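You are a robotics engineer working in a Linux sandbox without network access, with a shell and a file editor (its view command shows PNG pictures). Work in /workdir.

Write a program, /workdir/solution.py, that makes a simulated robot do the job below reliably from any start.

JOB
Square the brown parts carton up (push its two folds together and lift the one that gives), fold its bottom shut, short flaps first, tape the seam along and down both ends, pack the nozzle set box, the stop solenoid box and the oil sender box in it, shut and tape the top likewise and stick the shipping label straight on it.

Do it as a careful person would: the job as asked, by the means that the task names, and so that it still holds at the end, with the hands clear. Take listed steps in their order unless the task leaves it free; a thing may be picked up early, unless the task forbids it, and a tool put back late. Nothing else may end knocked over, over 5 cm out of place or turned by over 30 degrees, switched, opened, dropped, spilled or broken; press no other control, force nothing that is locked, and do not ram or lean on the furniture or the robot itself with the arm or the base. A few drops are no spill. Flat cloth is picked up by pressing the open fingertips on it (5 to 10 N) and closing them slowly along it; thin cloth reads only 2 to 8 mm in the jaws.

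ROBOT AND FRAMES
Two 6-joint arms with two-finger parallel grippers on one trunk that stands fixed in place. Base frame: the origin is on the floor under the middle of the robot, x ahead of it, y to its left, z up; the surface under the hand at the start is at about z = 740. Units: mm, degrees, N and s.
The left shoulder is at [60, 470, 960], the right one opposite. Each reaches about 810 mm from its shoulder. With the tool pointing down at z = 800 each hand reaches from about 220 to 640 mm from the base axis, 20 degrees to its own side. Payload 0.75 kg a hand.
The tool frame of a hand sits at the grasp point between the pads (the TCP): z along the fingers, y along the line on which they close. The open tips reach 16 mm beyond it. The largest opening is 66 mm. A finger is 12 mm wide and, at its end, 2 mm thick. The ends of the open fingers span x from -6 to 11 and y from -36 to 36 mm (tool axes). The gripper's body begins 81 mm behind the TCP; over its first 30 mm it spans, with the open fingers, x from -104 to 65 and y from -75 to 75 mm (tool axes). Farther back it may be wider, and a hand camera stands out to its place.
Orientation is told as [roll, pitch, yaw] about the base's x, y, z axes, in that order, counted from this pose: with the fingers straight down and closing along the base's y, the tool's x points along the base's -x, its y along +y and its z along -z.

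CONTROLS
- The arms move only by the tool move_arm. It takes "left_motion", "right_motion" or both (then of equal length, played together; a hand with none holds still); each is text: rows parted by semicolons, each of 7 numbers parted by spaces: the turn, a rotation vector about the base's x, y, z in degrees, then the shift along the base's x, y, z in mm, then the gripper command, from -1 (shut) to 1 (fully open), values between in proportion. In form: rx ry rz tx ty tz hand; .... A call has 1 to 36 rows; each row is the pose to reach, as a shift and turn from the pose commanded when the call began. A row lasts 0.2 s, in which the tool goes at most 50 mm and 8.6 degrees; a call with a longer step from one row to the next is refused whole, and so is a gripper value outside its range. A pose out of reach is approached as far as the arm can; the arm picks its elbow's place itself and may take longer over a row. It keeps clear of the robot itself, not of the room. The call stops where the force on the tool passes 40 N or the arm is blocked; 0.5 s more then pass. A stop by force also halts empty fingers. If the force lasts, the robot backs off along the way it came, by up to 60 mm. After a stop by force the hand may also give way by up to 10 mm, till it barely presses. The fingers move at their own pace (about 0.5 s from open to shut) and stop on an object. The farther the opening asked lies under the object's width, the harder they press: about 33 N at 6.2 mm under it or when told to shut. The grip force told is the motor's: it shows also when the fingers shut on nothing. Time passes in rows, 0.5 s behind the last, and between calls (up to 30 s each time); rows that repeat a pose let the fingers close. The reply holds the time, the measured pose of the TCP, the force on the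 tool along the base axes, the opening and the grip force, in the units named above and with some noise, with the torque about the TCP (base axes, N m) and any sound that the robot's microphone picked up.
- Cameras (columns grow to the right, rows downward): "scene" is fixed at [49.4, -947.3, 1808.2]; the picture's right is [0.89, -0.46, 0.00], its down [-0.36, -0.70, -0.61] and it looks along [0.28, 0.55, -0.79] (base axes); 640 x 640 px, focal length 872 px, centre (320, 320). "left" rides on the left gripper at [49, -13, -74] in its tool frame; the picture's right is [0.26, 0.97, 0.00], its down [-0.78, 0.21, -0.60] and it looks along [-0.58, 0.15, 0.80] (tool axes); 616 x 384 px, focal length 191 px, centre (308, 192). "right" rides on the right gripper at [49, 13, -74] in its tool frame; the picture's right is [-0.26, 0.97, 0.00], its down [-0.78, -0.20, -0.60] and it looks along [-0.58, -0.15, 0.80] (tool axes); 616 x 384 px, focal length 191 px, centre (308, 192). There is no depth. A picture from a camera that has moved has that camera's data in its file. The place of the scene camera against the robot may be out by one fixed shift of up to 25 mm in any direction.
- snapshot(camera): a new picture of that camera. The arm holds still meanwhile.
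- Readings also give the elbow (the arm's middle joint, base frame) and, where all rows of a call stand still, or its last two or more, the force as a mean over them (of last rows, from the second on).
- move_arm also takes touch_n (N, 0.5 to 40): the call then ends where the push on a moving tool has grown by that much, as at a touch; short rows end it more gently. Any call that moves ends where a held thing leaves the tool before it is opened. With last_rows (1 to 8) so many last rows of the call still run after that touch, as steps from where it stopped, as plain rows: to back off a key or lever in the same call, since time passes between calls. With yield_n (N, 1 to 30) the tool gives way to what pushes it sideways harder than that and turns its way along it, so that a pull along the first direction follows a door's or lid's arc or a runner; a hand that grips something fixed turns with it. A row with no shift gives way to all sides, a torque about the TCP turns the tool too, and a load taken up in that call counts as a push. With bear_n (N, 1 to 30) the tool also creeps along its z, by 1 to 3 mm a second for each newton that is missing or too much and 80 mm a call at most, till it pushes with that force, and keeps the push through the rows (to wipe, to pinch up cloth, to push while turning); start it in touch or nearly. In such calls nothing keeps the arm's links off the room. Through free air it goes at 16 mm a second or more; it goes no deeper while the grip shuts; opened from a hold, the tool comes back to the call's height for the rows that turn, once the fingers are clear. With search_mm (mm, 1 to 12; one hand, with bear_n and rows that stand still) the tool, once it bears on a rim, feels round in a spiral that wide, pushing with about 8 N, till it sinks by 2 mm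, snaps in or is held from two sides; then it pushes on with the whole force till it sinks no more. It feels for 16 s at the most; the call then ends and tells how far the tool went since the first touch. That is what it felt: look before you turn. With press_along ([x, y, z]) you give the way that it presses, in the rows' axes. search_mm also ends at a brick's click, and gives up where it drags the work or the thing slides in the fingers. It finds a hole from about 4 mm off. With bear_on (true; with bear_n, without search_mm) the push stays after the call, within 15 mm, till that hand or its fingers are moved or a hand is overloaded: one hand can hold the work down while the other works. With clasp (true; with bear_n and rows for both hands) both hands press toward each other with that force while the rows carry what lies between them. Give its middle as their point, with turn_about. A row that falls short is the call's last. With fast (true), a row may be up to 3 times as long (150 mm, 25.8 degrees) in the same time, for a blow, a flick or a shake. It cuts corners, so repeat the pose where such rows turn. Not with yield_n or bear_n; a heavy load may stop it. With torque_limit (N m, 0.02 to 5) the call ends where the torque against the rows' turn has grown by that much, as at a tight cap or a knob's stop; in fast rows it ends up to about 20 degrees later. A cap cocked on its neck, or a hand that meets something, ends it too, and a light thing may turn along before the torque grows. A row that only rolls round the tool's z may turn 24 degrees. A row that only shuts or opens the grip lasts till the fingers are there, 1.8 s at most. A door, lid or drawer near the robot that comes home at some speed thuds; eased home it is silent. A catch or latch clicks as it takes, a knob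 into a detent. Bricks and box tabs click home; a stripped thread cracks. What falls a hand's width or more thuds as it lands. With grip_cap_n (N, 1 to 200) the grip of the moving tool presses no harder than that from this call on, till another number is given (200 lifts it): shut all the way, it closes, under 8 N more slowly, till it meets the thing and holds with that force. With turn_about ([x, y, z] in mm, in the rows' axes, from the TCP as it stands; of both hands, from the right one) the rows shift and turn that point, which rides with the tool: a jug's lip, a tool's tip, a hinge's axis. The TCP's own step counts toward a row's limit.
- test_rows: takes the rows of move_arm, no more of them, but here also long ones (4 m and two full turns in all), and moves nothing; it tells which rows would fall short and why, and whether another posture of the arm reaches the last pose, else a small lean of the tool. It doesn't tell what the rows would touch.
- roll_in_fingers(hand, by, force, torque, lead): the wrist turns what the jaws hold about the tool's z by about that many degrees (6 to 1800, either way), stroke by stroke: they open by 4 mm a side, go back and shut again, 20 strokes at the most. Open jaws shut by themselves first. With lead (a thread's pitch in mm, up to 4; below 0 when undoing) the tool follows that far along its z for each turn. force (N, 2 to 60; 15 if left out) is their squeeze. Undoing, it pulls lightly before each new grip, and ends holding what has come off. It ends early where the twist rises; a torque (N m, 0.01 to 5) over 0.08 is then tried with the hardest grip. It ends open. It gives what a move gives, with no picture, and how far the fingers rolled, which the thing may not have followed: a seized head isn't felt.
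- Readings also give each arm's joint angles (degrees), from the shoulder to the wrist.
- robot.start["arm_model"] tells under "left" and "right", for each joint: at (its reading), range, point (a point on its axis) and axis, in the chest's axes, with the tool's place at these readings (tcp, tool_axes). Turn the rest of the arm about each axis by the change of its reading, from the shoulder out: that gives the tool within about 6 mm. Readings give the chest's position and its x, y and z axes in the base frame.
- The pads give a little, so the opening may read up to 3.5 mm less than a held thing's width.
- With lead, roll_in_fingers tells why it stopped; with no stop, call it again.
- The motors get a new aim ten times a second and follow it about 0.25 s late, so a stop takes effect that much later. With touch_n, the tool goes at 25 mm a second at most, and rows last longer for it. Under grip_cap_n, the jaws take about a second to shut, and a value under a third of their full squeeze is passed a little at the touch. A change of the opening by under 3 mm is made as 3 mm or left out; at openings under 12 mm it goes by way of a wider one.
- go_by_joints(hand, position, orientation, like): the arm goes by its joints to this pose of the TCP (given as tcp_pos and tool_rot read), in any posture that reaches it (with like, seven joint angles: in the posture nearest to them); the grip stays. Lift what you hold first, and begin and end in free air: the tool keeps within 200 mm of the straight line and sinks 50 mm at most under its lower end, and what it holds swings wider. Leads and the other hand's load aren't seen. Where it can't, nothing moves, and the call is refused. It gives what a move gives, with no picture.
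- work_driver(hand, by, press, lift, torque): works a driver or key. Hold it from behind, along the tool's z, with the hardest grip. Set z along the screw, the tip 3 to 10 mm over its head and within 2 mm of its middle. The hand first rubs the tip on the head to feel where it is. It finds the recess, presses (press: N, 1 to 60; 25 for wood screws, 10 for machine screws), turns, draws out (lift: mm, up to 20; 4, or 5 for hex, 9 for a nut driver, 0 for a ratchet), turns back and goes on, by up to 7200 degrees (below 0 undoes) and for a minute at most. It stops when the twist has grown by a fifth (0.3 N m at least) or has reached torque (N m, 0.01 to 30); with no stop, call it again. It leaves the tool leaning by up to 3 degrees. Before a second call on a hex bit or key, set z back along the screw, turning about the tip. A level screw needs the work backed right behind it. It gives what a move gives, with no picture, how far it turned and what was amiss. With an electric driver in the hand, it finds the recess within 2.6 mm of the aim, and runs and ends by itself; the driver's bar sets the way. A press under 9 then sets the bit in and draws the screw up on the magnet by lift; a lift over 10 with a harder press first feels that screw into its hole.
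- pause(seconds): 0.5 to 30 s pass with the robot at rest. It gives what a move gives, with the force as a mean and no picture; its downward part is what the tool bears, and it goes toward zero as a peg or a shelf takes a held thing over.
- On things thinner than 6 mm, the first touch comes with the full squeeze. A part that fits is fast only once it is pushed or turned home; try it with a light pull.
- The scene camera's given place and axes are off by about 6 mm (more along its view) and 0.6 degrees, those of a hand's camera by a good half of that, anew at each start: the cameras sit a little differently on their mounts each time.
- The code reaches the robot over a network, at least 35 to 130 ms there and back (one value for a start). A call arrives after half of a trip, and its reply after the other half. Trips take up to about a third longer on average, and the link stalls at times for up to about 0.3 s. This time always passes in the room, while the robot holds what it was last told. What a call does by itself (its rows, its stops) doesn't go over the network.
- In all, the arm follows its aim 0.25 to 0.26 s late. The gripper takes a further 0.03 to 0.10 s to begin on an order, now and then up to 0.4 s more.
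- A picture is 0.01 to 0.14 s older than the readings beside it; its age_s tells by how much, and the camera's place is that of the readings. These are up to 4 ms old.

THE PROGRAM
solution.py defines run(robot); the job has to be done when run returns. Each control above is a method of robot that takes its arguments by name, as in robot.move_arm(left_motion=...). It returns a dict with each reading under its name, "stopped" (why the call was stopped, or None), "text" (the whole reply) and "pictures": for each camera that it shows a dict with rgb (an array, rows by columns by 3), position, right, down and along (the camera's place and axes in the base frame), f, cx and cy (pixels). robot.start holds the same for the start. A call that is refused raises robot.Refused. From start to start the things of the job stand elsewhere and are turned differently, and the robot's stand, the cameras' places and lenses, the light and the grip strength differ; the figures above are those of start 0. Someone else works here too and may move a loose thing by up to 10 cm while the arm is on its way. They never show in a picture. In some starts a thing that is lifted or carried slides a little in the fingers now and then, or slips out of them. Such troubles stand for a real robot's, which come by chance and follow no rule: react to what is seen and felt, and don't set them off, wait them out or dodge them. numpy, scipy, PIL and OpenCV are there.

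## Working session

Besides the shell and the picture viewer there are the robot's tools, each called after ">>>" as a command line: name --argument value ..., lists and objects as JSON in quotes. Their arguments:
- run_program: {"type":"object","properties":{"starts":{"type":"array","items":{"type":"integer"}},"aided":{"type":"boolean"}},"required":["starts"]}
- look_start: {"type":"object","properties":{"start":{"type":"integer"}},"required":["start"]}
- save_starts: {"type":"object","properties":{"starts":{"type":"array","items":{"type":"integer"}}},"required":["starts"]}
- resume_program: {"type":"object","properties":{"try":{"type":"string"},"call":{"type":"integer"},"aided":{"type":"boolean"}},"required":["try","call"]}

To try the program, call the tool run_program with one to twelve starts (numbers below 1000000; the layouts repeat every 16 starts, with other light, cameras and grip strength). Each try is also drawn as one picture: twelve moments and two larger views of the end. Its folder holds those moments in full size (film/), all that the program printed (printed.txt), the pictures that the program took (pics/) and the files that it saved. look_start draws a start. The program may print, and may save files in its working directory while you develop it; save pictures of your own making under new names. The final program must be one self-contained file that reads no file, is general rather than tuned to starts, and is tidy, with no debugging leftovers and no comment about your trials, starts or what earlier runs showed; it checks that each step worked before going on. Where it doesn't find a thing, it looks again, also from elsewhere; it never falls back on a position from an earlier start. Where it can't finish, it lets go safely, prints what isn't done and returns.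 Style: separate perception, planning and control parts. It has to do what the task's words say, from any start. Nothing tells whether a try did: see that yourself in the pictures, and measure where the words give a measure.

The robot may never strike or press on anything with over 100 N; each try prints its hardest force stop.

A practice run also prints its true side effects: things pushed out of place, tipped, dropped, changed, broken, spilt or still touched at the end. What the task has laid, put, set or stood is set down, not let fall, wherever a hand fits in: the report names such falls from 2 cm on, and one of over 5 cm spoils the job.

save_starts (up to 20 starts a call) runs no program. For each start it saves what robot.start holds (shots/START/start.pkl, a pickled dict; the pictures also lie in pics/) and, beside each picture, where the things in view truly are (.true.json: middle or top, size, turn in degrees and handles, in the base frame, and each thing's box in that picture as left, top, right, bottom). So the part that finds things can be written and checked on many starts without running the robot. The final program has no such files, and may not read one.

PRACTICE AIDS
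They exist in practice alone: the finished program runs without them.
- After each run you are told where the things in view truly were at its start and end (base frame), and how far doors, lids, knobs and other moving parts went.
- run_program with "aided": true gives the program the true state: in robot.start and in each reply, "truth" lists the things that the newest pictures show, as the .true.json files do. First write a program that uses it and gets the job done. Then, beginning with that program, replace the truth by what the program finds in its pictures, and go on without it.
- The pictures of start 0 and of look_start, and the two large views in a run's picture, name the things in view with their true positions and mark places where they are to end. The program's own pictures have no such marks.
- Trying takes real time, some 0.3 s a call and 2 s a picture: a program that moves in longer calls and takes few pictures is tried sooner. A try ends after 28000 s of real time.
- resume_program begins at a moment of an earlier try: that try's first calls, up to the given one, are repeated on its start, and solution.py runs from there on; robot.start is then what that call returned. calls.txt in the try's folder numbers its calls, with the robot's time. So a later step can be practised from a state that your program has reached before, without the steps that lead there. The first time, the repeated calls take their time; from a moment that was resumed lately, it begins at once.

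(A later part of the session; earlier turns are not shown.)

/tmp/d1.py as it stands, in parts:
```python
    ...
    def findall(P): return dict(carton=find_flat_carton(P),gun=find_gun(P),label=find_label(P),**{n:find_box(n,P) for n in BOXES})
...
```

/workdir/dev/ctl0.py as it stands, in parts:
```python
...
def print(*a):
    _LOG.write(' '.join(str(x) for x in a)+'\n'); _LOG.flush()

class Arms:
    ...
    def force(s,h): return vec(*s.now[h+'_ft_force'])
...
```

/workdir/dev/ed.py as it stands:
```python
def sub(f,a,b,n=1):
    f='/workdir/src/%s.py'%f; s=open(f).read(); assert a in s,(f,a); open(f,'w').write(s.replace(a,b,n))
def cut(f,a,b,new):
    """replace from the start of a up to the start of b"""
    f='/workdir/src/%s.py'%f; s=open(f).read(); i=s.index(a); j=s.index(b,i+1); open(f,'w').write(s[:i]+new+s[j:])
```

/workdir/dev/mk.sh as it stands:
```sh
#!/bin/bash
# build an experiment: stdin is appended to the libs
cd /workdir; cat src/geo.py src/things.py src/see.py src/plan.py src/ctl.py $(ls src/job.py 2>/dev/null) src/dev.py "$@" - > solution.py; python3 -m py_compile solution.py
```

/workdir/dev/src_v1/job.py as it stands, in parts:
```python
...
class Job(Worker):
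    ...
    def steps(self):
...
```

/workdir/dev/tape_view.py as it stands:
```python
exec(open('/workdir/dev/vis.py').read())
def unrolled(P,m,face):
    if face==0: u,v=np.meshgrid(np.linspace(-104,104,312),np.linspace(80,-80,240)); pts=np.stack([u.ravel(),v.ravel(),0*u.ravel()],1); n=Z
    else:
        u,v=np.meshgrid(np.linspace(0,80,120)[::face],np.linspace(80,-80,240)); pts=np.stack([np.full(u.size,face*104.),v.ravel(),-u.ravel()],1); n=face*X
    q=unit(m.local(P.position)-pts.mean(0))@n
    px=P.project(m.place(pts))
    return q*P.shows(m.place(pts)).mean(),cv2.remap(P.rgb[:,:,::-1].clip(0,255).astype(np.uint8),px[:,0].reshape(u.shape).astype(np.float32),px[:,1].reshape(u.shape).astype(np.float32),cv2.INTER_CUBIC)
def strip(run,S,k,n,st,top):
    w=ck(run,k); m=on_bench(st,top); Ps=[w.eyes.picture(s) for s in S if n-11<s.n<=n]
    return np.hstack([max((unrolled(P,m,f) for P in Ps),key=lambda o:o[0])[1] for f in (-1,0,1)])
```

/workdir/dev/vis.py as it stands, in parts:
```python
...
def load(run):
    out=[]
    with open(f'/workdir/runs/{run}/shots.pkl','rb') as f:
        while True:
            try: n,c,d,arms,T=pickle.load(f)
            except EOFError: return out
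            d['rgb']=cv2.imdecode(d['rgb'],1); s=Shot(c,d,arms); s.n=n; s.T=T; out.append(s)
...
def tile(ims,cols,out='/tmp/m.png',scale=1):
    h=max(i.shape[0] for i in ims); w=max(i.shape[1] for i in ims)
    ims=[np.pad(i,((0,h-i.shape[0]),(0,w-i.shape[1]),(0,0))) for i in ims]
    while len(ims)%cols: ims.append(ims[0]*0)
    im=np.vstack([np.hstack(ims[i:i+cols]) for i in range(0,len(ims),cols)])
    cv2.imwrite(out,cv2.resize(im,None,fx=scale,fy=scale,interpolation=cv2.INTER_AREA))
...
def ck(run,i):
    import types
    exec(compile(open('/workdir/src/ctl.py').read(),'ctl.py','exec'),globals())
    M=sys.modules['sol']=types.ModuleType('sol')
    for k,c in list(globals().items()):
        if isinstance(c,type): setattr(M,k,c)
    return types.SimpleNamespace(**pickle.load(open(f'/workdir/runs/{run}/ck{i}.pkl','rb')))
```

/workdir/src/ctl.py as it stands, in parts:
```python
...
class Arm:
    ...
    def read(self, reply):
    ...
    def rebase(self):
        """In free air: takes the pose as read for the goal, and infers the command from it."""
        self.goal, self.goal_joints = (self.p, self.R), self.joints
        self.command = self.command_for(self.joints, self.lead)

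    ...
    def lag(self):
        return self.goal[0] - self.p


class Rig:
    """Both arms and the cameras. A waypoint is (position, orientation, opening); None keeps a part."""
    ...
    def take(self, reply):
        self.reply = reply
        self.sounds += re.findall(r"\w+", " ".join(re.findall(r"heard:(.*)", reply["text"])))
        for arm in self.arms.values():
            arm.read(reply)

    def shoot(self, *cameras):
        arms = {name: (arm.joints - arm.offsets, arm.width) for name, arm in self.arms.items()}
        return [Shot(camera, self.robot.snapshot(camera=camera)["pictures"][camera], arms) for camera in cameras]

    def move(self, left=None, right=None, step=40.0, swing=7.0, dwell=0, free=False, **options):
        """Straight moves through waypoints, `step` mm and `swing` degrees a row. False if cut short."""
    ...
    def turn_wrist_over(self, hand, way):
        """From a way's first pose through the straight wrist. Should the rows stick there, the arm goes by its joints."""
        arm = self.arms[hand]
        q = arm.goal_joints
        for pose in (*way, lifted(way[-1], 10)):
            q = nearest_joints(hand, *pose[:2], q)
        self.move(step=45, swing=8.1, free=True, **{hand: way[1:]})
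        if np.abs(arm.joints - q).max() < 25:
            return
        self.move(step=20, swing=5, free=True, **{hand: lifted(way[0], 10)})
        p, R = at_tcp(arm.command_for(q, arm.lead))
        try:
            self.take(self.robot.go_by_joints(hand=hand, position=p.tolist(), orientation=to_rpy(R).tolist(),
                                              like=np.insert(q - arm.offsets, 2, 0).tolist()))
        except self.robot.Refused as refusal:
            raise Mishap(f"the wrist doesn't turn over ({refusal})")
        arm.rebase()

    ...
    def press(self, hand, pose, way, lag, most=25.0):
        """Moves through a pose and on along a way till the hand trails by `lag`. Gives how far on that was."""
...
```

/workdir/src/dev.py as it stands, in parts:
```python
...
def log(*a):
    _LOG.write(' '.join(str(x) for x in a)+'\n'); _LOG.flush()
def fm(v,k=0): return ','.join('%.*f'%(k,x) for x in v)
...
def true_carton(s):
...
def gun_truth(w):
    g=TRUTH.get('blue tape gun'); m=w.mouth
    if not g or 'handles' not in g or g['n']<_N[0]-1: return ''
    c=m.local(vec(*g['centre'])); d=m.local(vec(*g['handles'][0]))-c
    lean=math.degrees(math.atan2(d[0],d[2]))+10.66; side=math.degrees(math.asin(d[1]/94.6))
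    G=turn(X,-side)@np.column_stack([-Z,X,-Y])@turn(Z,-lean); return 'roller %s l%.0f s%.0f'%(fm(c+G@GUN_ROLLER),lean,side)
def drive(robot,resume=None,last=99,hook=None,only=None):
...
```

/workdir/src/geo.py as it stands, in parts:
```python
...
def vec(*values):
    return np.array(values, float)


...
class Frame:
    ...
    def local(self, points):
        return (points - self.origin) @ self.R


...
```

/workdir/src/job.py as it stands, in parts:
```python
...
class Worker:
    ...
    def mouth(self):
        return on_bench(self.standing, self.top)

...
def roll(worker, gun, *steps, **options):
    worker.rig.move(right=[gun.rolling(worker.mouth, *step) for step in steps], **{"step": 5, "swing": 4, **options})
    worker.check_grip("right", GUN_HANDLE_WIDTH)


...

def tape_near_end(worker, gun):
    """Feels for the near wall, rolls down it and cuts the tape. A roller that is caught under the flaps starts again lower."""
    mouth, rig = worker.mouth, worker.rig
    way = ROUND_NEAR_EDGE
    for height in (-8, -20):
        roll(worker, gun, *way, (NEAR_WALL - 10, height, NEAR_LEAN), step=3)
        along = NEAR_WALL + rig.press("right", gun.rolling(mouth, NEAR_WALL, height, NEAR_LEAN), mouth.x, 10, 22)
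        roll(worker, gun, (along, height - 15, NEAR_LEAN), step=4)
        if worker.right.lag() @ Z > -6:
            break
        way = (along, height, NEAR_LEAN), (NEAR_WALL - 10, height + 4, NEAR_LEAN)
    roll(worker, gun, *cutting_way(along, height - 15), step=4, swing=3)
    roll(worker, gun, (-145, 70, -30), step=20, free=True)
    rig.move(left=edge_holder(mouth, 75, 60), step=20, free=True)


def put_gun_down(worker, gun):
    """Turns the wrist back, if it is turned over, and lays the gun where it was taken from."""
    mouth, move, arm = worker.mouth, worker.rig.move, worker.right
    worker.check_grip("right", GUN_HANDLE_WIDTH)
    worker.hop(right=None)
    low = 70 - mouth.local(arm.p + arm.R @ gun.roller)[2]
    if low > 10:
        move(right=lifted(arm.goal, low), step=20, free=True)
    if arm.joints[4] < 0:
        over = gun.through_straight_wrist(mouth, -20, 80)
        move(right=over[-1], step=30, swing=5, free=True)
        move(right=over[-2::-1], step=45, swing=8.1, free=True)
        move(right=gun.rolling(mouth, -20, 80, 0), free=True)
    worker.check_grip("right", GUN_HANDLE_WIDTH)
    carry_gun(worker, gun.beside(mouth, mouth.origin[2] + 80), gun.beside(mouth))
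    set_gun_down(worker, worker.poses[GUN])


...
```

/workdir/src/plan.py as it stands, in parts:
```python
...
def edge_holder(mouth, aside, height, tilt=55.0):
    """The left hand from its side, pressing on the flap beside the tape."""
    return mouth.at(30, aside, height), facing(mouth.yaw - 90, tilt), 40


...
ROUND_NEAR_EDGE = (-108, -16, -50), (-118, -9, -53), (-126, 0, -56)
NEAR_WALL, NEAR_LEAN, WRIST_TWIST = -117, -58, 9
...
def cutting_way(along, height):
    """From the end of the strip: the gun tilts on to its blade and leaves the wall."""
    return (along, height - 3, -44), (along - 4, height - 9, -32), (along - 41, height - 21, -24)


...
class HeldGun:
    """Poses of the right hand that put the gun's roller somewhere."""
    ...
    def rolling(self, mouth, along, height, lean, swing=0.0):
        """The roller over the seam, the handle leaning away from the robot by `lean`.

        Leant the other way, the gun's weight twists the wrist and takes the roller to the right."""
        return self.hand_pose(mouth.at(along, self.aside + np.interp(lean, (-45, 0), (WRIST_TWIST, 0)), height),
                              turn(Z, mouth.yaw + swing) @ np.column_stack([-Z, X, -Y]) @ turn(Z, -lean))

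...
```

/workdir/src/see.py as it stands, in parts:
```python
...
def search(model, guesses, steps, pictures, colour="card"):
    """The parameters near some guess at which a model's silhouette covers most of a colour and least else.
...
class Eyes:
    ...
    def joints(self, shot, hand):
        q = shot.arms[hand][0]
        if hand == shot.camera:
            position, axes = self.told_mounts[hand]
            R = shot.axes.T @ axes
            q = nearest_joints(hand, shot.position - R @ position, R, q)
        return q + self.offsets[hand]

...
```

View /tmp/m.png

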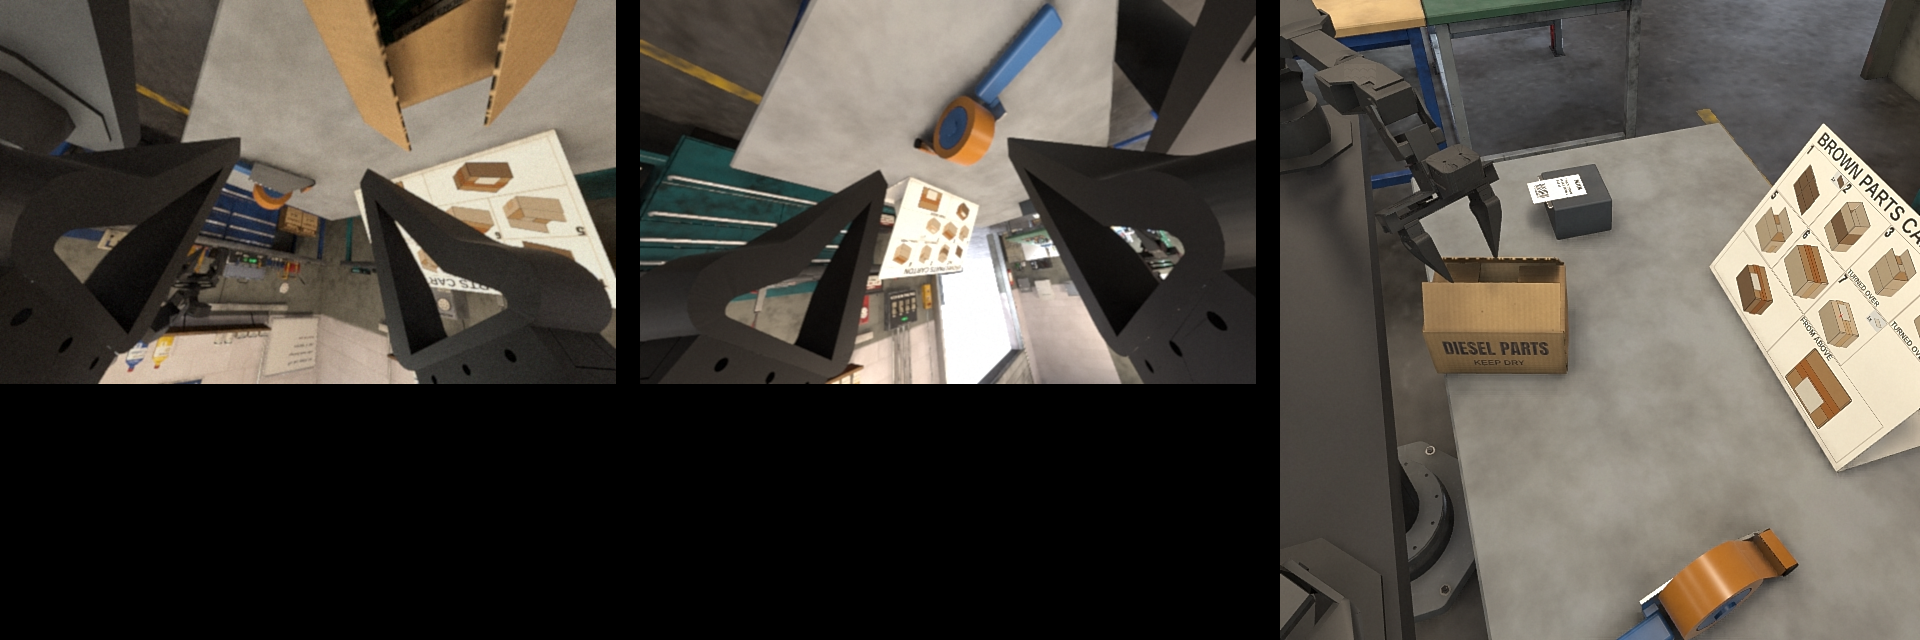

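```bash
cd /workdir; sed -i 's/P.shows(m.place(pts)).mean()/P.shows(m.place(pts[::97])).mean()/' dev/tape_view.py; python3 - <<'EOF'
exec(open('/workdir/dev/tape_view.py').read())
S=load('175_start181'); ims=[strip('175_start181',S,5,n,vec(*st),914) for n,st in ((245,(356,-61,-23)),(336,(358,-64,-23)),(415,(360,-66,-23)))]
S=load('175_start187'); ims+=[strip('175_start187',S,14,n,vec(*st),844.5) for n,st in ((502,(361,-72,-20)),(578,(364,-75,-20)))]
tile(ims,2)
EOF
```

```text
(no output)
```

View /tmp/m.png

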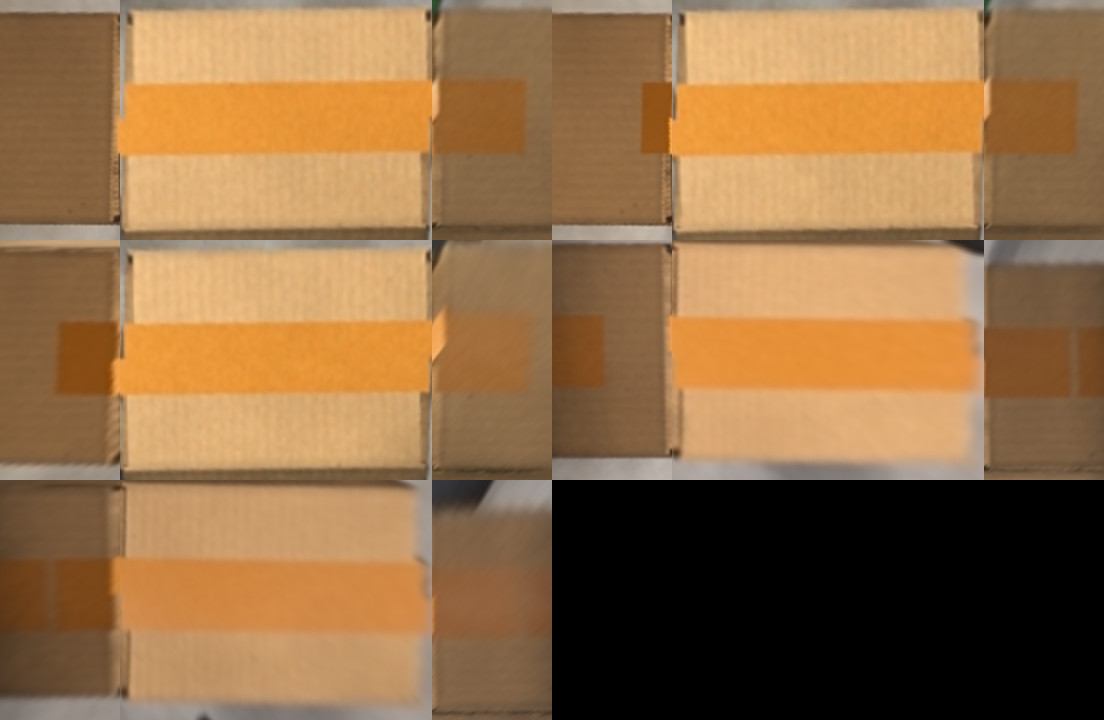

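```bash
cd /workdir; cat > dev/near_trace.txt <<'EOF'
CASES={'175_start181':(5,(2,4,5,-2,6,1)),'175_start187':(14,(1,3,1,-2,-5,0))}
def run(robot):
    name='175_start181' if robot.start['t']<500 else '175_start187'
    def f(w):
        rig=w.rig; rig.take(robot.start); [a.rebase() for a in rig.arms.values()]; w.right.opening=0
        gun=HeldGun(vec(*CASES[name][1])); mouth=w.mouth
        for stretch in (tape_far_end, tape_far_edge, tape_far_half, tape_near_half): stretch(w,gun)
        rig.shoot('scene'); log('before',gun_truth(w),true_carton(w),fm(w.standing[:3]))
        send=Rig.send
        def g(s,rows,o):
            n=len(s.sounds)
            try: return send(s,rows,o)
            finally:
                if 'right' in rows:
                    s.shoot('scene'); a=s.right
                    log(' goal',fm(mouth.local(a.goal[0]+a.goal[1]@gun.roller)),'lag',fm(a.lag()@mouth.R),'F',fm(a.force@mouth.R),gun_truth(w),s.sounds[n:])
        Rig.send=g
        tape_near_end(w,gun)
    drive(robot,resume=(name,CASES[name][0]),last=CASES[name][0],only=[f])
EOF
dev/mk.sh < dev/near_trace.txt
```

```text
(no output)
```

>>> resume_program --try "175_start181" --call 187 --aided true

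```text
start 181: the program ran to its end; ended at 367 s after 31 calls; force stops 0; side effects: pk gun is still touched; picture: runs/176_start181/film.png
truly, at the start (base frame, mm): brown parts carton middle [382.0, -45.0, 742.0], turned -88.0 degrees; nozzle set box middle [345.0, 104.0, 756.0], turned -179.0 degrees; brown parts carton inside top [338.0, -46.0, 813.0], turned -88.0 degrees; stop solenoid box middle [615.0, 76.0, 762.0], turned -102.0 degrees; oil sender box middle [302.0, 340.0, 760.0], turned 41.0 degrees; shipping label middle [485.0, 245.0, 815.0], turned -80.0 degrees; brown parts carton left bottom flap middle [299.0, -18.0, 748.0], turned to 0.0 degrees (shut 90.0, open 0.0); brown parts carton front bottom flap middle [296.0, -48.0, 742.0], turned to 0.0 degrees (shut 90.0, open 0.0); brown parts carton left wall middle [381.0, -15.0, 748.0], turned to 2.0 degrees (shut 90.0, open 0.0); label feeder middle [517.0, 250.0, 777.0], turned -80.0 degrees; brown parts carton back bottom flap middle [301.0, -188.0, 751.0], turned to 0.0 degrees (shut 90.0, open 0.0); brown parts carton back wall middle [388.0, -185.0, 751.0], turned to 178.0 degrees (shut 90.0, open 0.0); brown parts carton right bottom flap middle [306.0, -218.0, 744.0], turned to -0.0 degrees (shut 90.0, open 0.0); brown parts carton left top flap middle [464.0, -12.0, 748.0], turned to 0.0 degrees (shut 90.0, open 0.0); brown parts carton right wall middle [389.0, -215.0, 744.0], turned to 2.0 degrees (shut 90.0, open 0.0); brown parts carton front top flap middle [469.0, -42.0, 742.0], turned to 0.0 degrees (shut 90.0, open 0.0)
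truly, at the end (base frame, mm): brown parts carton middle [385.0, 4.0, 861.0], turned 158.0 degrees; nozzle set box middle [338.0, 239.0, 756.0], turned 180.0 degrees; brown parts carton inside top [358.0, -63.0, 906.0], turned 158.0 degrees; stop solenoid box middle [396.0, 357.0, 762.0], turned -90.0 degrees; oil sender box middle [302.0, 340.0, 760.0], turned 41.0 degrees; shipping label middle [485.0, 245.0, 815.0], turned -80.0 degrees; blue tape gun middle [196.0, 13.0, 1128.0], turned -21.0 degrees; brown parts carton front bottom flap middle [371.0, -29.0, 912.0], turned to 90.6 degrees (shut 90.0, open 0.0); brown parts carton left bottom flap middle [418.0, -85.0, 903.0], turned to 97.7 degrees (shut 90.0, open 0.0); brown parts carton back bottom flap middle [340.0, -95.0, 912.0], turned to 90.3 degrees (shut 90.0, open 0.0); brown parts carton right bottom flap middle [293.0, -38.0, 903.0], turned to 98.1 degrees (shut 90.0, open 0.0); brown parts carton left wall middle [450.0, -100.0, 861.0], turned to 87.8 degrees (shut 90.0, open 0.0); brown parts carton right wall middle [261.0, -24.0, 861.0], turned to 87.8 degrees (shut 90.0, open 0.0); brown parts carton back wall middle [327.0, -128.0, 861.0], turned to 92.2 degrees (shut 90.0, open 0.0); brown parts carton front top flap middle [384.0, 3.0, 775.0], turned to 1.2 degrees (shut 90.0, open 0.0); brown parts carton left top flap middle [450.0, -100.0, 779.0], turned to 0.0 degrees (shut 90.0, open 0.0)
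truly, parts that move: brown parts carton left bottom flap turns from 90 (shut) to 0 (open) degrees: 0 at the start, 0 to 172 on the way, 97.7 at the end; brown parts carton front bottom flap turns from 90 (shut) to 0 (open) degrees: 0 at the start, -0.8 to 90.6 on the way, 90.6 at the end; brown parts carton left wall turns from 90 (shut) to 0 (open) degrees: 2 at the start, 2 to 135 on the way, 87.8 at the end; brown parts carton back bottom flap turns from 90 (shut) to 0 (open) degrees: 0 at the start, -1.5 to 90.6 on the way, 90.3 at the end; brown parts carton back wall turns from 90 (shut) to 0 (open) degrees: 178 at the start, 45 to 178 on the way, 92.2 at the end; brown parts carton right bottom flap turns from 90 (shut) to 0 (open) degrees: -0 at the start, -0 to 172 on the way, 98.1 at the end; brown parts carton left top flap turns from 90 (shut) to 0 (open) degrees: 0 at the start, 0 to 0 on the way, 0 at the end; brown parts carton right wall turns from 90 (shut) to 0 (open) degrees: 2 at the start, 2 to 135 on the way, 87.8 at the end
```

>>> resume_program --try "175_start187" --call 447 --aided true

```text
start 187: the program ran to its end; ended at 799 s after 30 calls; force stops 0; side effects: pk gun is still touched; picture: runs/177_start187/film.png
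truly, at the start (base frame, mm): brown parts carton middle [395.0, -170.0, 742.0], turned -96.0 degrees; nozzle set box middle [367.0, 68.0, 756.0], turned 111.0 degrees; brown parts carton inside top [350.0, -165.0, 813.0], turned -96.0 degrees; stop solenoid box middle [570.0, -69.0, 762.0], turned -94.0 degrees; oil sender box middle [401.0, 187.0, 760.0], turned -180.0 degrees; shipping label middle [493.0, 116.0, 815.0], turned -82.0 degrees; label feeder middle [526.0, 120.0, 777.0], turned -82.0 degrees; brown parts carton back bottom flap middle [294.0, -300.0, 751.0], turned to 0.0 degrees (shut 90.0, open 0.0); brown parts carton back wall middle [380.0, -309.0, 751.0], turned to 178.0 degrees (shut 90.0, open 0.0); brown parts carton front bottom flap middle [309.0, -161.0, 742.0], turned to 0.0 degrees (shut 90.0, open 0.0); brown parts carton left bottom flap middle [316.0, -132.0, 748.0], turned to 0.0 degrees (shut 90.0, open 0.0); brown parts carton right bottom flap middle [295.0, -331.0, 744.0], turned to -0.0 degrees (shut 90.0, open 0.0); brown parts carton left wall middle [398.0, -140.0, 748.0], turned to 2.0 degrees (shut 90.0, open 0.0); brown parts carton right wall middle [377.0, -339.0, 744.0], turned to 2.0 degrees (shut 90.0, open 0.0); brown parts carton back top flap middle [466.0, -318.0, 751.0], turned to 0.0 degrees (shut 90.0, open 0.0); brown parts carton front top flap middle [481.0, -179.0, 742.0], turned to 0.0 degrees (shut 90.0, open 0.0)
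truly, at the end (base frame, mm): brown parts carton middle [382.0, -2.0, 792.0], turned -21.0 degrees; nozzle set box middle [309.0, -42.0, 763.0], turned 68.0 degrees; brown parts carton inside top [357.0, -69.0, 748.0], turned -21.0 degrees; stop solenoid box middle [417.0, -92.0, 770.0], turned -108.0 degrees; oil sender box middle [351.0, -70.0, 763.0], turned -110.0 degrees; shipping label middle [493.0, 116.0, 815.0], turned -82.0 degrees; blue tape gun middle [196.0, -11.0, 1056.0], turned -26.0 degrees; brown parts carton front top flap middle [370.0, -35.0, 843.0], turned to 90.3 degrees (shut 90.0, open 0.0); brown parts carton right top flap middle [420.0, -94.0, 839.0], turned to 90.0 degrees (shut 90.0, open 0.0); brown parts carton back top flap middle [348.0, -104.0, 843.0], turned to 90.1 degrees (shut 90.0, open 0.0); brown parts carton left top flap middle [297.0, -45.0, 839.0], turned to 90.0 degrees (shut 90.0, open 0.0); brown parts carton right wall middle [454.0, -106.0, 792.0], turned to 88.1 degrees (shut 90.0, open 0.0); brown parts carton front bottom flap middle [370.0, -35.0, 742.0], turned to 90.0 degrees (shut 90.0, open 0.0); brown parts carton left wall middle [264.0, -33.0, 792.0], turned to 88.1 degrees (shut 90.0, open 0.0); brown parts carton back wall middle [335.0, -137.0, 792.0], turned to 91.9 degrees (shut 90.0, open 0.0); brown parts carton left bottom flap middle [297.0, -45.0, 745.0], turned to 89.7 degrees (shut 90.0, open 0.0)
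truly, parts that move: brown parts carton back bottom flap turns from 90 (shut) to 0 (open) degrees: 0 at the start, 0 to 90.7 on the way, 90 at the end; brown parts carton back wall turns from 90 (shut) to 0 (open) degrees: 178 at the start, 45 to 178 on the way, 91.9 at the end; brown parts carton front bottom flap turns from 90 (shut) to 0 (open) degrees: 0 at the start, 0 to 90.7 on the way, 90 at the end; brown parts carton left bottom flap turns from 90 (shut) to 0 (open) degrees: 0 at the start, 0 to 172 on the way, 89.7 at the end; brown parts carton right bottom flap turns from 90 (shut) to 0 (open) degrees: -0 at the start, -0 to 172 on the way, 89.8 at the end; brown parts carton left wall turns from 90 (shut) to 0 (open) degrees: 2 at the start, 2 to 135 on the way, 88.1 at the end; brown parts carton right wall turns from 90 (shut) to 0 (open) degrees: 2 at the start, 2 to 135 on the way, 88.1 at the end; brown parts carton back top flap turns from 90 (shut) to 0 (open) degrees: 0 at the start, -115.5 to 90.3 on the way, 90.1 at the end
```

```bash
cd /workdir; for r in 176_start181 177_start187; do grep -v SND runs/$r/log.txt | cut -c1-160; done
```

```text
== ck5 @159 t=301.0 f
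#163 press l lag14 depth14 F17
#170 press l lag14 depth14 F15
before roller -71,10,9 l-59 s1 true 356,-62,-24 b90 f91 l98 r98 w88 356,-62,-23
 goal -127,9,-8 lag 1,2,1 F 2,0,-3 roller -138,4,-21 l-54 s1 ['rip']
 goal -107,9,-8 lag 1,1,3 F -6,5,-5 roller -117,6,-23 l-54 s1 []
 goal -98,9,-8 lag 6,1,-0 F -9,6,-4 roller -118,3,-23 l-52 s2 []
 goal -95,9,-8 lag 6,1,1 F -8,6,-4 roller -117,4,-27 l-51 s2 []
#183 press r lag10 depth22 F8
 goal -95,9,-23 lag 5,1,-1 F -3,-0,-0 roller -119,2,-42 l-50 s2 []
 goal -136,5,-44 lag 1,2,4 F -2,3,-6 roller -157,7,-54 l-18 s-0 []
 goal -145,6,70 lag 1,0,-0 F 3,-5,-8 roller -166,11,62 l-24 s-1 []
== ck6 @190 t=367.2 END
== ck14 @423 t=736.5 f
#427 press l lag14 depth14 F18
#434 press l lag14 depth14 F16
  STOP#436 None ["right hand out of reach, approached as far as the arm can: row 3 (row 3: the arm can't take that pose from this posture; short by 16.0 mm and 
before roller -70,1,11 l-60 s1 true 358,-69,-19 b90 f90 l90 r90 w88 361,-71,-21
 goal -127,9,-8 lag -0,1,-1 F 4,-4,-3 roller -129,-5,-13 l-57 s2 ['rip', 'rip']
 goal -107,9,-8 lag 8,1,2 F -8,4,-6 roller -120,-4,-19 l-56 s1 ['rip']
 goal -105,9,-8 lag 9,2,2 F -8,4,-6 roller -121,-5,-20 l-55 s2 []
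#446 press r lag10 depth12 F8
 goal -105,9,-23 lag 8,1,-2 F -5,-1,1 roller -121,-3,-33 l-54 s1 ['rip']
 goal -146,5,-44 lag -2,2,5 F -2,5,-4 roller -154,-11,-53 l-21 s2 ['snap']
 goal -145,6,70 lag 2,-1,4 F -0,1,-7 roller -156,-7,60 l-28 s2 []
== ck15 @453 t=798.7 END
```

```bash
cd /workdir; python3 - <<'EOF'
import re,glob
rows=[]
for f in sorted(glob.glob('runs/1[567][0-9]_start*/log.txt')):
    run=f.split('/')[1]
    if int(run[:3]) not in (151,158,159,160,166,175): continue
    t=open(f).read(); side=''
    for m in re.finditer(r'(== ck\d+)|#(\d+) find_held_gun (\S+)(.*?)(?=#\d+ find_held_gun|== ck|\Z)',t,re.S):
        if m[1]: side=m[1][5:]; continue
        b=m[4]; pl=[int(x) for x in re.findall(r'#(\d+) press l',b)]; pr=re.findall(r'#(\d+) press r lag10 depth(\d+) F(-?\d+)',b)
        if len(pl)<2 or not pr: continue
        snd={int(n):''.join(w[0] for w in s.split(', ')) for n,s in re.findall(r'SND#(\d+) (.*)',b)}
        ok=re.search(r'is_taped (\w+)',b); ok=ok[1][0] if ok else '-'
        p=int(pr[-1][0]); after=[(n,s) for n,s in snd.items() if n>pl[1]]
        near=after[0][1] if after else ''; rnd=''.join(s for n,s in after[1:] if n==after[0][0]+1)
        wall=''.join(s for n,s in after if after[0][0]+1<n<=p+1); cut=''.join(s for n,s in after if n==p+2)
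        rows.append((ok,side,'%s %s d%s near:%d rnd:%d wall:%s cut:%s'%(run[:3]+'/'+run[9:],'b' if side=='5' else 't','+'.join(x[1]+'F'+x[2] for x in pr),len(near),len(rnd),wall,cut)))
import collections
c=collections.Counter((r[0],re.search('wall:.*',r[2])[0]) for r in rows); print(sorted(c.items()))
for r in rows:
    if r[0]!='T' or 'wall: ' in r[2]: print(r[0],r[2])
for s in ('5','14'): print(s,sorted(int(re.search(r' d(\d+)',r[2])[1]) for r in rows if r[1]==s))
EOF
```

```text
[(('-', 'wall: cut:'), 1), (('-', 'wall: cut:srr'), 1), (('-', 'wall:r cut:rs'), 1), (('-', 'wall:rr cut:rs'), 1), (('-', 'wall:rrr cut:s'), 1), (('-', 'wall:rrrrrr cut:s'), 1), (('F', 'wall: cut:'), 1), (('F', 'wall: cut:s'), 2), (('F', 'wall:r cut:'), 1), (('T', 'wall: cut:'), 1), (('T', 'wall:r cut:rs'), 6), (('T', 'wall:r cut:s'), 8), (('T', 'wall:rr cut:'), 1), (('T', 'wall:rr cut:rs'), 4), (('T', 'wall:rr cut:s'), 42), (('T', 'wall:rrrrrrr cut:s'), 1), (('T', 'wall:rrrrrrrr cut:s'), 2), (('T', 'wall:rrrrrrrrr cut:s'), 1)]
- 160/128 t d12F9 near:2 rnd:1 wall: cut:
- 160/129 b d20F10 near:1 rnd:5 wall:rr cut:rs
- 160/129 b d23F8 near:2 rnd:0 wall:rrrrrr cut:s
F 160/129 t d10F12 near:1 rnd:0 wall: cut:
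- 166/163 t d23F8 near:5 rnd:2 wall:r cut:rs
- 166/163 t d10F-1 near:3 rnd:0 wall: cut:srr
- 166/163 t d24F8 near:5 rnd:2 wall:rrr cut:s
T 166/163 t d10F4+10F5 near:3 rnd:1 wall: cut:
F 175/181 b d25F8 near:3 rnd:1 wall: cut:s
F 175/181 b d15F5+13F6 near:2 rnd:1 wall:r cut:
F 175/187 t d13F9 near:5 rnd:2 wall: cut:s
5 [10, 10, 10, 13, 13, 14, 14, 15, 15, 15, 16, 17, 17, 17, 18, 18, 18, 18, 19, 19, 19, 19, 20, 20, 21, 22, 23, 23, 23, 23, 23, 24, 24, 24, 24, 25, 25, 26]
14 [10, 10, 10, 10, 10, 10, 10, 10, 10, 10, 12, 13, 13, 13, 14, 14, 16, 16, 17, 17, 17, 18, 19, 19, 19, 19, 20, 21, 22, 23, 23, 23, 24, 24, 25, 25, 25, 26]
```

```bash
cd /workdir; dev/mk.sh <<'EOF'
def run(robot):
    def f(w):
        rig=w.rig; rig.take(robot.start); [a.rebase() for a in rig.arms.values()]; w.right.opening=0
        gun=HeldGun(vec(2,4,5,-2,6,1)); mouth=w.mouth
        for stretch in (tape_far_end, tape_far_edge, tape_far_half, tape_near_half): stretch(w,gun)
        def go(*steps,**o):
            n=len(rig.sounds); roll(w,gun,*steps,**o); rig.shoot('scene'); a=w.right; g=TRUTH.get('blue tape gun')
            log(' ',steps[-1],gun.aside,'lag',fm(a.lag()@mouth.R),'F',fm(a.force@mouth.R),gun_truth(w),'yaw',g['yaw']-mouth.yaw,rig.sounds[n:]); return 'rip' in rig.sounds[n:]
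        for s in ROUND_NEAR_EDGE: go(s,step=3)
        go((NEAR_WALL-10,-8,NEAR_LEAN),step=3)
        for along,lean,swing,aside in ((-95,-58,0,0),(-95,-66,0,0),(-85,-66,0,0),(-85,-66,5,0),(-85,-66,-5,0),(-85,-66,0,-10),(-85,-66,0,10)):
            gun.aside=aside
            a=go((along,-8,lean,swing),step=3); b=go((along,-23,lean,swing),step=4)
            if a or b: break
            go((along-8,-8,lean,swing),step=4)
        go(*cutting_way(along,-23),step=4,swing=3)
    drive(robot,resume=('175_start181',5),last=5,only=[f])
EOF
```

```text
(no output)
```

>>> resume_program --try "175_start181" --call 187 --aided true

```text
start 181: the program ran to its end; ended at 365 s after 30 calls; force stops 0; side effects: pk carton front bottom is still touched; pk gun is still touched; pk gun does not stay where it was left; picture: runs/178_start181/film.png
truly, at the start (base frame, mm): brown parts carton middle [382.0, -45.0, 742.0], turned -88.0 degrees; nozzle set box middle [345.0, 104.0, 756.0], turned -179.0 degrees; brown parts carton inside top [338.0, -46.0, 813.0], turned -88.0 degrees; stop solenoid box middle [615.0, 76.0, 762.0], turned -102.0 degrees; oil sender box middle [302.0, 340.0, 760.0], turned 41.0 degrees; shipping label middle [485.0, 245.0, 815.0], turned -80.0 degrees; brown parts carton left bottom flap middle [299.0, -18.0, 748.0], turned to 0.0 degrees (shut 90.0, open 0.0); brown parts carton front bottom flap middle [296.0, -48.0, 742.0], turned to 0.0 degrees (shut 90.0, open 0.0); brown parts carton left wall middle [381.0, -15.0, 748.0], turned to 2.0 degrees (shut 90.0, open 0.0); label feeder middle [517.0, 250.0, 777.0], turned -80.0 degrees; brown parts carton back bottom flap middle [301.0, -188.0, 751.0], turned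 to 0.0 degrees (shut 90.0, open 0.0); brown parts carton back wall middle [388.0, -185.0, 751.0], turned to 178.0 degrees (shut 90.0, open 0.0); brown parts carton right bottom flap middle [306.0, -218.0, 744.0], turned to -0.0 degrees (shut 90.0, open 0.0); brown parts carton left top flap middle [464.0, -12.0, 748.0], turned to 0.0 degrees (shut 90.0, open 0.0); brown parts carton right wall middle [389.0, -215.0, 744.0], turned to 2.0 degrees (shut 90.0, open 0.0); brown parts carton front top flap middle [469.0, -42.0, 742.0], turned to 0.0 degrees (shut 90.0, open 0.0)
truly, at the end (base frame, mm): brown parts carton middle [384.0, 5.0, 861.0], turned 158.0 degrees; nozzle set box middle [338.0, 239.0, 756.0], turned 180.0 degrees; brown parts carton inside top [358.0, -62.0, 906.0], turned 158.0 degrees; stop solenoid box middle [396.0, 357.0, 762.0], turned -90.0 degrees; oil sender box middle [302.0, 340.0, 760.0], turned 41.0 degrees; shipping label middle [485.0, 245.0, 815.0], turned -80.0 degrees; brown parts carton front bottom flap middle [371.0, -28.0, 912.0], turned to 90.6 degrees (shut 90.0, open 0.0); brown parts carton left bottom flap middle [418.0, -85.0, 903.0], turned to 97.7 degrees (shut 90.0, open 0.0); blue tape gun middle [220.0, 0.0, 1057.0], turned -25.0 degrees; brown parts carton back bottom flap middle [340.0, -94.0, 912.0], turned to 90.3 degrees (shut 90.0, open 0.0); brown parts carton left wall middle [450.0, -99.0, 861.0], turned to 87.8 degrees (shut 90.0, open 0.0); brown parts carton right bottom flap middle [293.0, -38.0, 903.0], turned to 98.1 degrees (shut 90.0, open 0.0); brown parts carton back wall middle [326.0, -127.0, 861.0], turned to 92.2 degrees (shut 90.0, open 0.0); brown parts carton right wall middle [261.0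, -23.0, 861.0], turned to 87.8 degrees (shut 90.0, open 0.0); brown parts carton left top flap middle [450.0, -99.0, 779.0], turned to 0.0 degrees (shut 90.0, open 0.0); brown parts carton back top flap middle [326.0, -127.0, 775.0], turned to 0.3 degrees (shut 90.0, open 0.0)
truly, parts that move: brown parts carton left bottom flap turns from 90 (shut) to 0 (open) degrees: 0 at the start, 0 to 97.7 on the way, 97.7 at the end; brown parts carton front bottom flap turns from 90 (shut) to 0 (open) degrees: 0 at the start, 0 to 90.6 on the way, 90.6 at the end; brown parts carton left wall turns from 90 (shut) to 0 (open) degrees: 2 at the start, 2 to 88.3 on the way, 87.8 at the end; brown parts carton back bottom flap turns from 90 (shut) to 0 (open) degrees: 0 at the start, 0 to 90.6 on the way, 90.3 at the end; brown parts carton back wall turns from 90 (shut) to 0 (open) degrees: 178 at the start, 91.7 to 178 on the way, 92.2 at the end; brown parts carton right bottom flap turns from 90 (shut) to 0 (open) degrees: -0 at the start, -0 to 98.1 on the way, 98.1 at the end; brown parts carton left top flap turns from 90 (shut) to 0 (open) degrees: 0 at the start, 0 to 0 on the way, 0 at the end; brown parts carton right wall turns from 90 (shut) to 0 (open) degrees: 2 at the start, 2 to 88.3 on the way, 87.8 at the end
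```

```bash
cd /workdir; for r in 178_start181; do cat runs/$r/log.txt | cut -c1-160; done
```

```text
== ck5 @159 t=301.0 f
#163 press l lag14 depth14 F17
  SND#165 rip
  SND#166 snap, rip
  SND#167 rip
#170 press l lag14 depth14 F15
  STOP#172 None ["right hand out of reach, approached as far as the arm can: row 3 (row 3: the arm can't take that pose from this posture; short by 17.0 mm and 
  STOP#173 None ["right hand out of reach, approached as far as the arm can: row 1 (row 1: the arm can't take that pose from this posture; short by 10.0 mm and 
  IKWARN#173 right [ 66. -18. 130. -68.   4. 188.] 296
  SND#174 rip, rip
  SND#175 rip, rip
  IKWARN#175 right [ 98.  13.  99. -70.  58. 225.] 167
  (-108, -16, -50) 0.0 lag 6,1,-11 F 3,-4,-5 roller -121,3,-6 l-49 s2 yaw -3.4700565134122314 []
  IKWARN#177 right [100.  14.  96. -70.  60. 224.] 158
  (-118, -9, -53) 0.0 lag 6,0,-11 F 4,-5,-5 roller -131,5,-1 l-52 s2 yaw -3.4700565134122314 []
  IKWARN#179 right [103.  16.  93. -71.  64. 223.] 149
  (-126, 0, -56) 0.0 lag 6,1,-10 F 4,-5,-5 roller -137,3,8 l-55 s2 yaw -2.4700565134122314 []
  IKWARN#181 right [105.  19.  91. -72.  67. 223.] 142
  (-127, -8, -58) 0.0 lag 6,1,-8 F 2,-1,-2 roller -139,3,-2 l-57 s2 yaw -2.4700565134122314 []
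  IKWARN#183 right [105.  20.  92. -74.  67. 224.] 144
  (-95, -8, -58, 0) 0 lag 12,1,-10 F -9,5,-2 roller -115,5,-4 l-56 s2 yaw -2.4700565134122314 []
  IKWARN#185 right [102.  17.  97. -76.  64. 226.] 161
  SND#186 rip
  (-95, -23, -58, 0) 0 lag 12,0,-19 F -7,-0,5 roller -117,3,-10 l-56 s2 yaw -2.4700565134122314 ['rip']
  IKWARN#187 right [101.  17.  98. -76.  63. 227.] 166
  (-136, -44, -24) 0 lag 0,-1,-29 F -2,4,5 roller -118,2,-5 l-32 s1 yaw -2.4700565134122314 []
== ck6 @189 t=365.0 END
```

```bash
cd /workdir; sed -n '/^#274 /,/^#325 /p' runs/175_start181/log.txt | cut -c1-150; grep -c IKWARN runs/175_*/log.txt; python3 - <<'EOF'
exec(open('/workdir/dev/vis.py').read())
for r in ('175_start181','175_start187'):
    w=ck(r,5); print(w.rig.right.offsets, w.rig.left.offsets)
EOF
grep -n "def grab_gun" -A 3 src/job.py | head -2; python3 - <<'EOF'
import pickle,glob
import re
for r in sorted(glob.glob('/workdir/runs/175_*')):
    print(r[-8:], open(r+'/printed.txt').read()[-300:].strip().replace('\n',' | '))
EOF
```

```text
#274 find_held_gun -1,3,2,0,3,-0 
#278 press l lag14 depth14 F18
  SND#280 rip
  SND#281 rip, rip
  SND#282 rip
#285 press l lag14 depth14 F18
  STOP#287 None ["right hand out of reach, approached as far as the arm can: row 3 (row 3: the arm can't take that pose from this posture; short by 17
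  STOP#288 None ["right hand out of reach, approached as far as the arm can: row 1 (row 1: the arm can't take that pose from this posture; short by 10
  IKWARN#288 right [ 66. -16. 127. -72.   3. 198.] 284
  SND#289 rip, rip
  SND#290 rip
  IKWARN#290 right [ 98.  13. 100. -76.  56. 231.] 173
  IKWARN#291 right [105.  20.  94. -79.  66. 229.] 151
  IKWARN#292 right [103.  18.  97. -80.  64. 230.] 161
  IKWARN#293 right [102.  18.  97. -80.  63. 230.] 162
#294 press r lag10 depth15 F5
  IKWARN#294 right [102.  18.  98. -80.  63. 231.] 163
  SND#295 rip
  IKWARN#295 right [102.  19.  98. -81.  63. 232.] 166
  IKWARN#296 right [105.  21.  95. -80.  65. 231.] 154
  IKWARN#297 right [103.  19.  98. -81.  63. 232.] 165
#298 press r lag10 depth13 F6
  IKWARN#298 right [103.  20.  98. -81.  63. 233.] 166
  IKWARN#299 right [102.  20. 100. -81.  62. 235.] 170
  IKWARN#300 right [ 89.   4. 102. -54.  41. 226.] 179
  SND#301 snap
  DIP r 14,-14,115,-13,47,24 > -37,1,97,29,89,-105 1031/1007/1030 locate
#321 locate tape 490,-390,-3,1 err -0,0,-0
#325 sees_standing 358,-64,-23,83,105,91,88 true 358,-65,-24 b90 f91 l98 r98 w88
runs/175_start176/log.txt:3
runs/175_start177/log.txt:1
runs/175_start181/log.txt:14
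runs/175_start183/log.txt:1
runs/175_start185/log.txt:1
runs/175_start187/log.txt:1
[-1.   0.  -0.1  1.3  1.  -5.2] [ 0.5 -0.4 -0.  -1.1 -0.6  4.5]
[-0.7 -0.2 -0.   1.4  0.4  0.2] [-1.2 -0.5  0.4  2.6 -0.2  0.9]
252:def grab_gun(worker):
253-    """Picks the gun up by its handle."""
start176 
start177 
start181 
start183 
start185 
start187 
```

```bash
cd /workdir; python3 - <<'EOF'
exec(open('/workdir/dev/ed.py').read())
sub('ctl','if np.abs(arm.joints - q).max() < 25:','if abs(arm.joints[4] - q[4]) < 9:')
cut('job','def tape_near_end(','def put_gun_down(','''def tape_near_end(worker, gun):
    """Feels for the near wall, rolls down it and cuts the tape.

    A roller that is caught under the flaps starts again lower, and one under which the tape is silent presses harder."""
    mouth, rig = worker.mouth, worker.rig
    roll(worker, gun, *ROUND_NEAR_EDGE, step=3)
    heard, way, height, lean, push = rig.sounds.count("rip"), [], -8, NEAR_LEAN, 10
    for _ in range(3):
        roll(worker, gun, *way, (NEAR_WALL - 10, height, lean), step=3)
        along = NEAR_WALL + rig.press("right", gun.rolling(mouth, NEAR_WALL, height, lean), mouth.x, push, 2.2 * push)
        end = height - 15
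        roll(worker, gun, (along, end, lean), step=4)
        way = [(along, height, lean), (NEAR_WALL - 10, height + 4, lean)]
        if worker.right.lag() @ Z < -6:
            height = -20
        elif rig.sounds.count("rip") == heard:
            height, lean, push = -3, lean - 3, push + 3
        else:
            break
    roll(worker, gun, *cutting_way(along, end), step=4, swing=3)
    roll(worker, gun, (-145, 70, -30), step=20, free=True)
    rig.move(left=edge_holder(mouth, 75, 60), step=20, free=True)


''')
EOF
dev/mk.sh < dev/near_trace.txt
```

```text
(no output)
```

>>> resume_program --try "175_start181" --call 187 --aided true

```text
start 181: the program ran to its end; ended at 371 s after 35 calls; force stops 0; side effects: pk gun is still touched; picture: runs/179_start181/film.png
truly, at the start (base frame, mm): brown parts carton middle [382.0, -45.0, 742.0], turned -88.0 degrees; nozzle set box middle [345.0, 104.0, 756.0], turned -179.0 degrees; brown parts carton inside top [338.0, -46.0, 813.0], turned -88.0 degrees; stop solenoid box middle [615.0, 76.0, 762.0], turned -102.0 degrees; oil sender box middle [302.0, 340.0, 760.0], turned 41.0 degrees; shipping label middle [485.0, 245.0, 815.0], turned -80.0 degrees; brown parts carton left bottom flap middle [299.0, -18.0, 748.0], turned to 0.0 degrees (shut 90.0, open 0.0); brown parts carton front bottom flap middle [296.0, -48.0, 742.0], turned to 0.0 degrees (shut 90.0, open 0.0); brown parts carton left wall middle [381.0, -15.0, 748.0], turned to 2.0 degrees (shut 90.0, open 0.0); label feeder middle [517.0, 250.0, 777.0], turned -80.0 degrees; brown parts carton back bottom flap middle [301.0, -188.0, 751.0], turned to 0.0 degrees (shut 90.0, open 0.0); brown parts carton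 back wall middle [388.0, -185.0, 751.0], turned to 178.0 degrees (shut 90.0, open 0.0); brown parts carton right bottom flap middle [306.0, -218.0, 744.0], turned to -0.0 degrees (shut 90.0, open 0.0); brown parts carton left top flap middle [464.0, -12.0, 748.0], turned to 0.0 degrees (shut 90.0, open 0.0); brown parts carton right wall middle [389.0, -215.0, 744.0], turned to 2.0 degrees (shut 90.0, open 0.0); brown parts carton front top flap middle [469.0, -42.0, 742.0], turned to 0.0 degrees (shut 90.0, open 0.0)
truly, at the end (base frame, mm): brown parts carton middle [384.0, 4.0, 861.0], turned 158.0 degrees; nozzle set box middle [338.0, 239.0, 756.0], turned 180.0 degrees; brown parts carton inside top [358.0, -62.0, 906.0], turned 158.0 degrees; stop solenoid box middle [396.0, 357.0, 762.0], turned -90.0 degrees; oil sender box middle [302.0, 340.0, 760.0], turned 41.0 degrees; shipping label middle [485.0, 245.0, 815.0], turned -80.0 degrees; blue tape gun middle [195.0, 15.0, 1131.0], turned -24.0 degrees; brown parts carton front bottom flap middle [371.0, -29.0, 912.0], turned to 90.6 degrees (shut 90.0, open 0.0); brown parts carton left bottom flap middle [418.0, -85.0, 903.0], turned to 97.7 degrees (shut 90.0, open 0.0); brown parts carton back bottom flap middle [340.0, -94.0, 912.0], turned to 90.3 degrees (shut 90.0, open 0.0); brown parts carton right bottom flap middle [293.0, -38.0, 903.0], turned to 98.1 degrees (shut 90.0, open 0.0); brown parts carton left wall middle [450.0, -99.0, 861.0], turned to 87.9 degrees (shut 90.0, open 0.0); brown parts carton right wall middle [261.0, -24.0, 861.0], turned to 87.9 degrees (shut 90.0, open 0.0); brown parts carton back wall middle [327.0, -127.0, 861.0], turned to 92.1 degrees (shut 90.0, open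 0.0); brown parts carton left top flap middle [450.0, -99.0, 779.0], turned to 0.0 degrees (shut 90.0, open 0.0); brown parts carton right top flap middle [261.0, -24.0, 779.0], turned to 0.0 degrees (shut 90.0, open 0.0)
truly, parts that move: brown parts carton left bottom flap turns from 90 (shut) to 0 (open) degrees: 0 at the start, 0 to 97.7 on the way, 97.7 at the end; brown parts carton front bottom flap turns from 90 (shut) to 0 (open) degrees: 0 at the start, 0 to 90.6 on the way, 90.6 at the end; brown parts carton left wall turns from 90 (shut) to 0 (open) degrees: 2 at the start, 2 to 88.3 on the way, 87.9 at the end; brown parts carton back bottom flap turns from 90 (shut) to 0 (open) degrees: 0 at the start, 0 to 90.6 on the way, 90.3 at the end; brown parts carton back wall turns from 90 (shut) to 0 (open) degrees: 178 at the start, 91.7 to 178 on the way, 92.1 at the end; brown parts carton right bottom flap turns from 90 (shut) to 0 (open) degrees: -0 at the start, -0 to 98.1 on the way, 98.1 at the end; brown parts carton left top flap turns from 90 (shut) to 0 (open) degrees: 0 at the start, 0 to 0 on the way, 0 at the end; brown parts carton right wall turns from 90 (shut) to 0 (open) degrees: 2 at the start, 2 to 88.3 on the way, 87.9 at the end
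```

```bash
cd /workdir; for r in 179_start181; do cat runs/$r/log.txt | cut -c1-160; done
```

```text
== ck5 @159 t=301.0 f
#163 press l lag14 depth14 F16
  SND#165 rip
  SND#166 snap, rip
  SND#167 rip
#170 press l lag14 depth14 F15
  STOP#172 None ["right hand out of reach, approached as far as the arm can: row 3 (row 3: the arm can't take that pose from this posture; short by 17.0 mm and 
  BYJOINTS#174 71,-18,141,31,-19,77 err 3,3,0 None
  SND#176 rip, rip, rip, rip
before roller -74,11,9 l-59 s1 true 356,-62,-24 b90 f91 l98 r98 w88 356,-62,-23
  SND#178 rip
 goal -126,9,0 lag -1,-1,1 F 5,-5,-5 roller -137,9,-7 l-53 s1 ['rip']
 goal -127,9,-8 lag -0,-0,1 F -0,1,-2 roller -137,7,-16 l-55 s1 []
 goal -107,9,-8 lag 1,-0,4 F -5,5,-4 roller -118,8,-19 l-55 s1 []
 goal -98,9,-8 lag 6,0,1 F -9,6,-3 roller -117,7,-19 l-54 s1 []
 goal -94,9,-8 lag 6,-0,1 F -9,6,-3 roller -117,4,-22 l-52 s2 []
#187 press r lag10 depth23 F9
  SND#188 rip
 goal -94,9,-23 lag 5,-0,0 F -5,0,0 roller -118,3,-38 l-52 s3 ['rip']
  SND#190 snap
 goal -135,5,-44 lag -1,-1,4 F -3,7,-5 roller -155,5,-49 l-19 s1 ['snap']
 goal -145,6,70 lag 1,-1,-0 F 3,-5,-7 roller -166,9,66 l-25 s-0 []
== ck6 @194 t=371.0 END
```

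```bash
cd /workdir; dev/mk.sh <<'EOF'
def run(robot):
    def f(w):
        rig=w.rig; rig.take(robot.start); [a.rebase() for a in rig.arms.values()]; w.right.opening=0
        gun=HeldGun(vec(2,4,5,-2,6,1)); mouth=w.mouth
        global roll
        roll0=roll
        def roll(w,gun,*steps,**o):
            if o.get('free'): return roll0(w,gun,*steps,**o)
            for s in steps:
                n=len(rig.sounds); roll0(w,gun,s,**o); rig.shoot('scene'); a=w.right
                log(' ',s,'lag',fm(a.lag()@mouth.R),'F',fm(a.force@mouth.R),gun_truth(w),rig.sounds[n:])
        for stretch in (tape_far_end, tape_far_edge, tape_far_half): stretch(w,gun)
    drive(robot,resume=('175_start181',5),last=5,only=[f])
EOF
```

```text
(no output)
```

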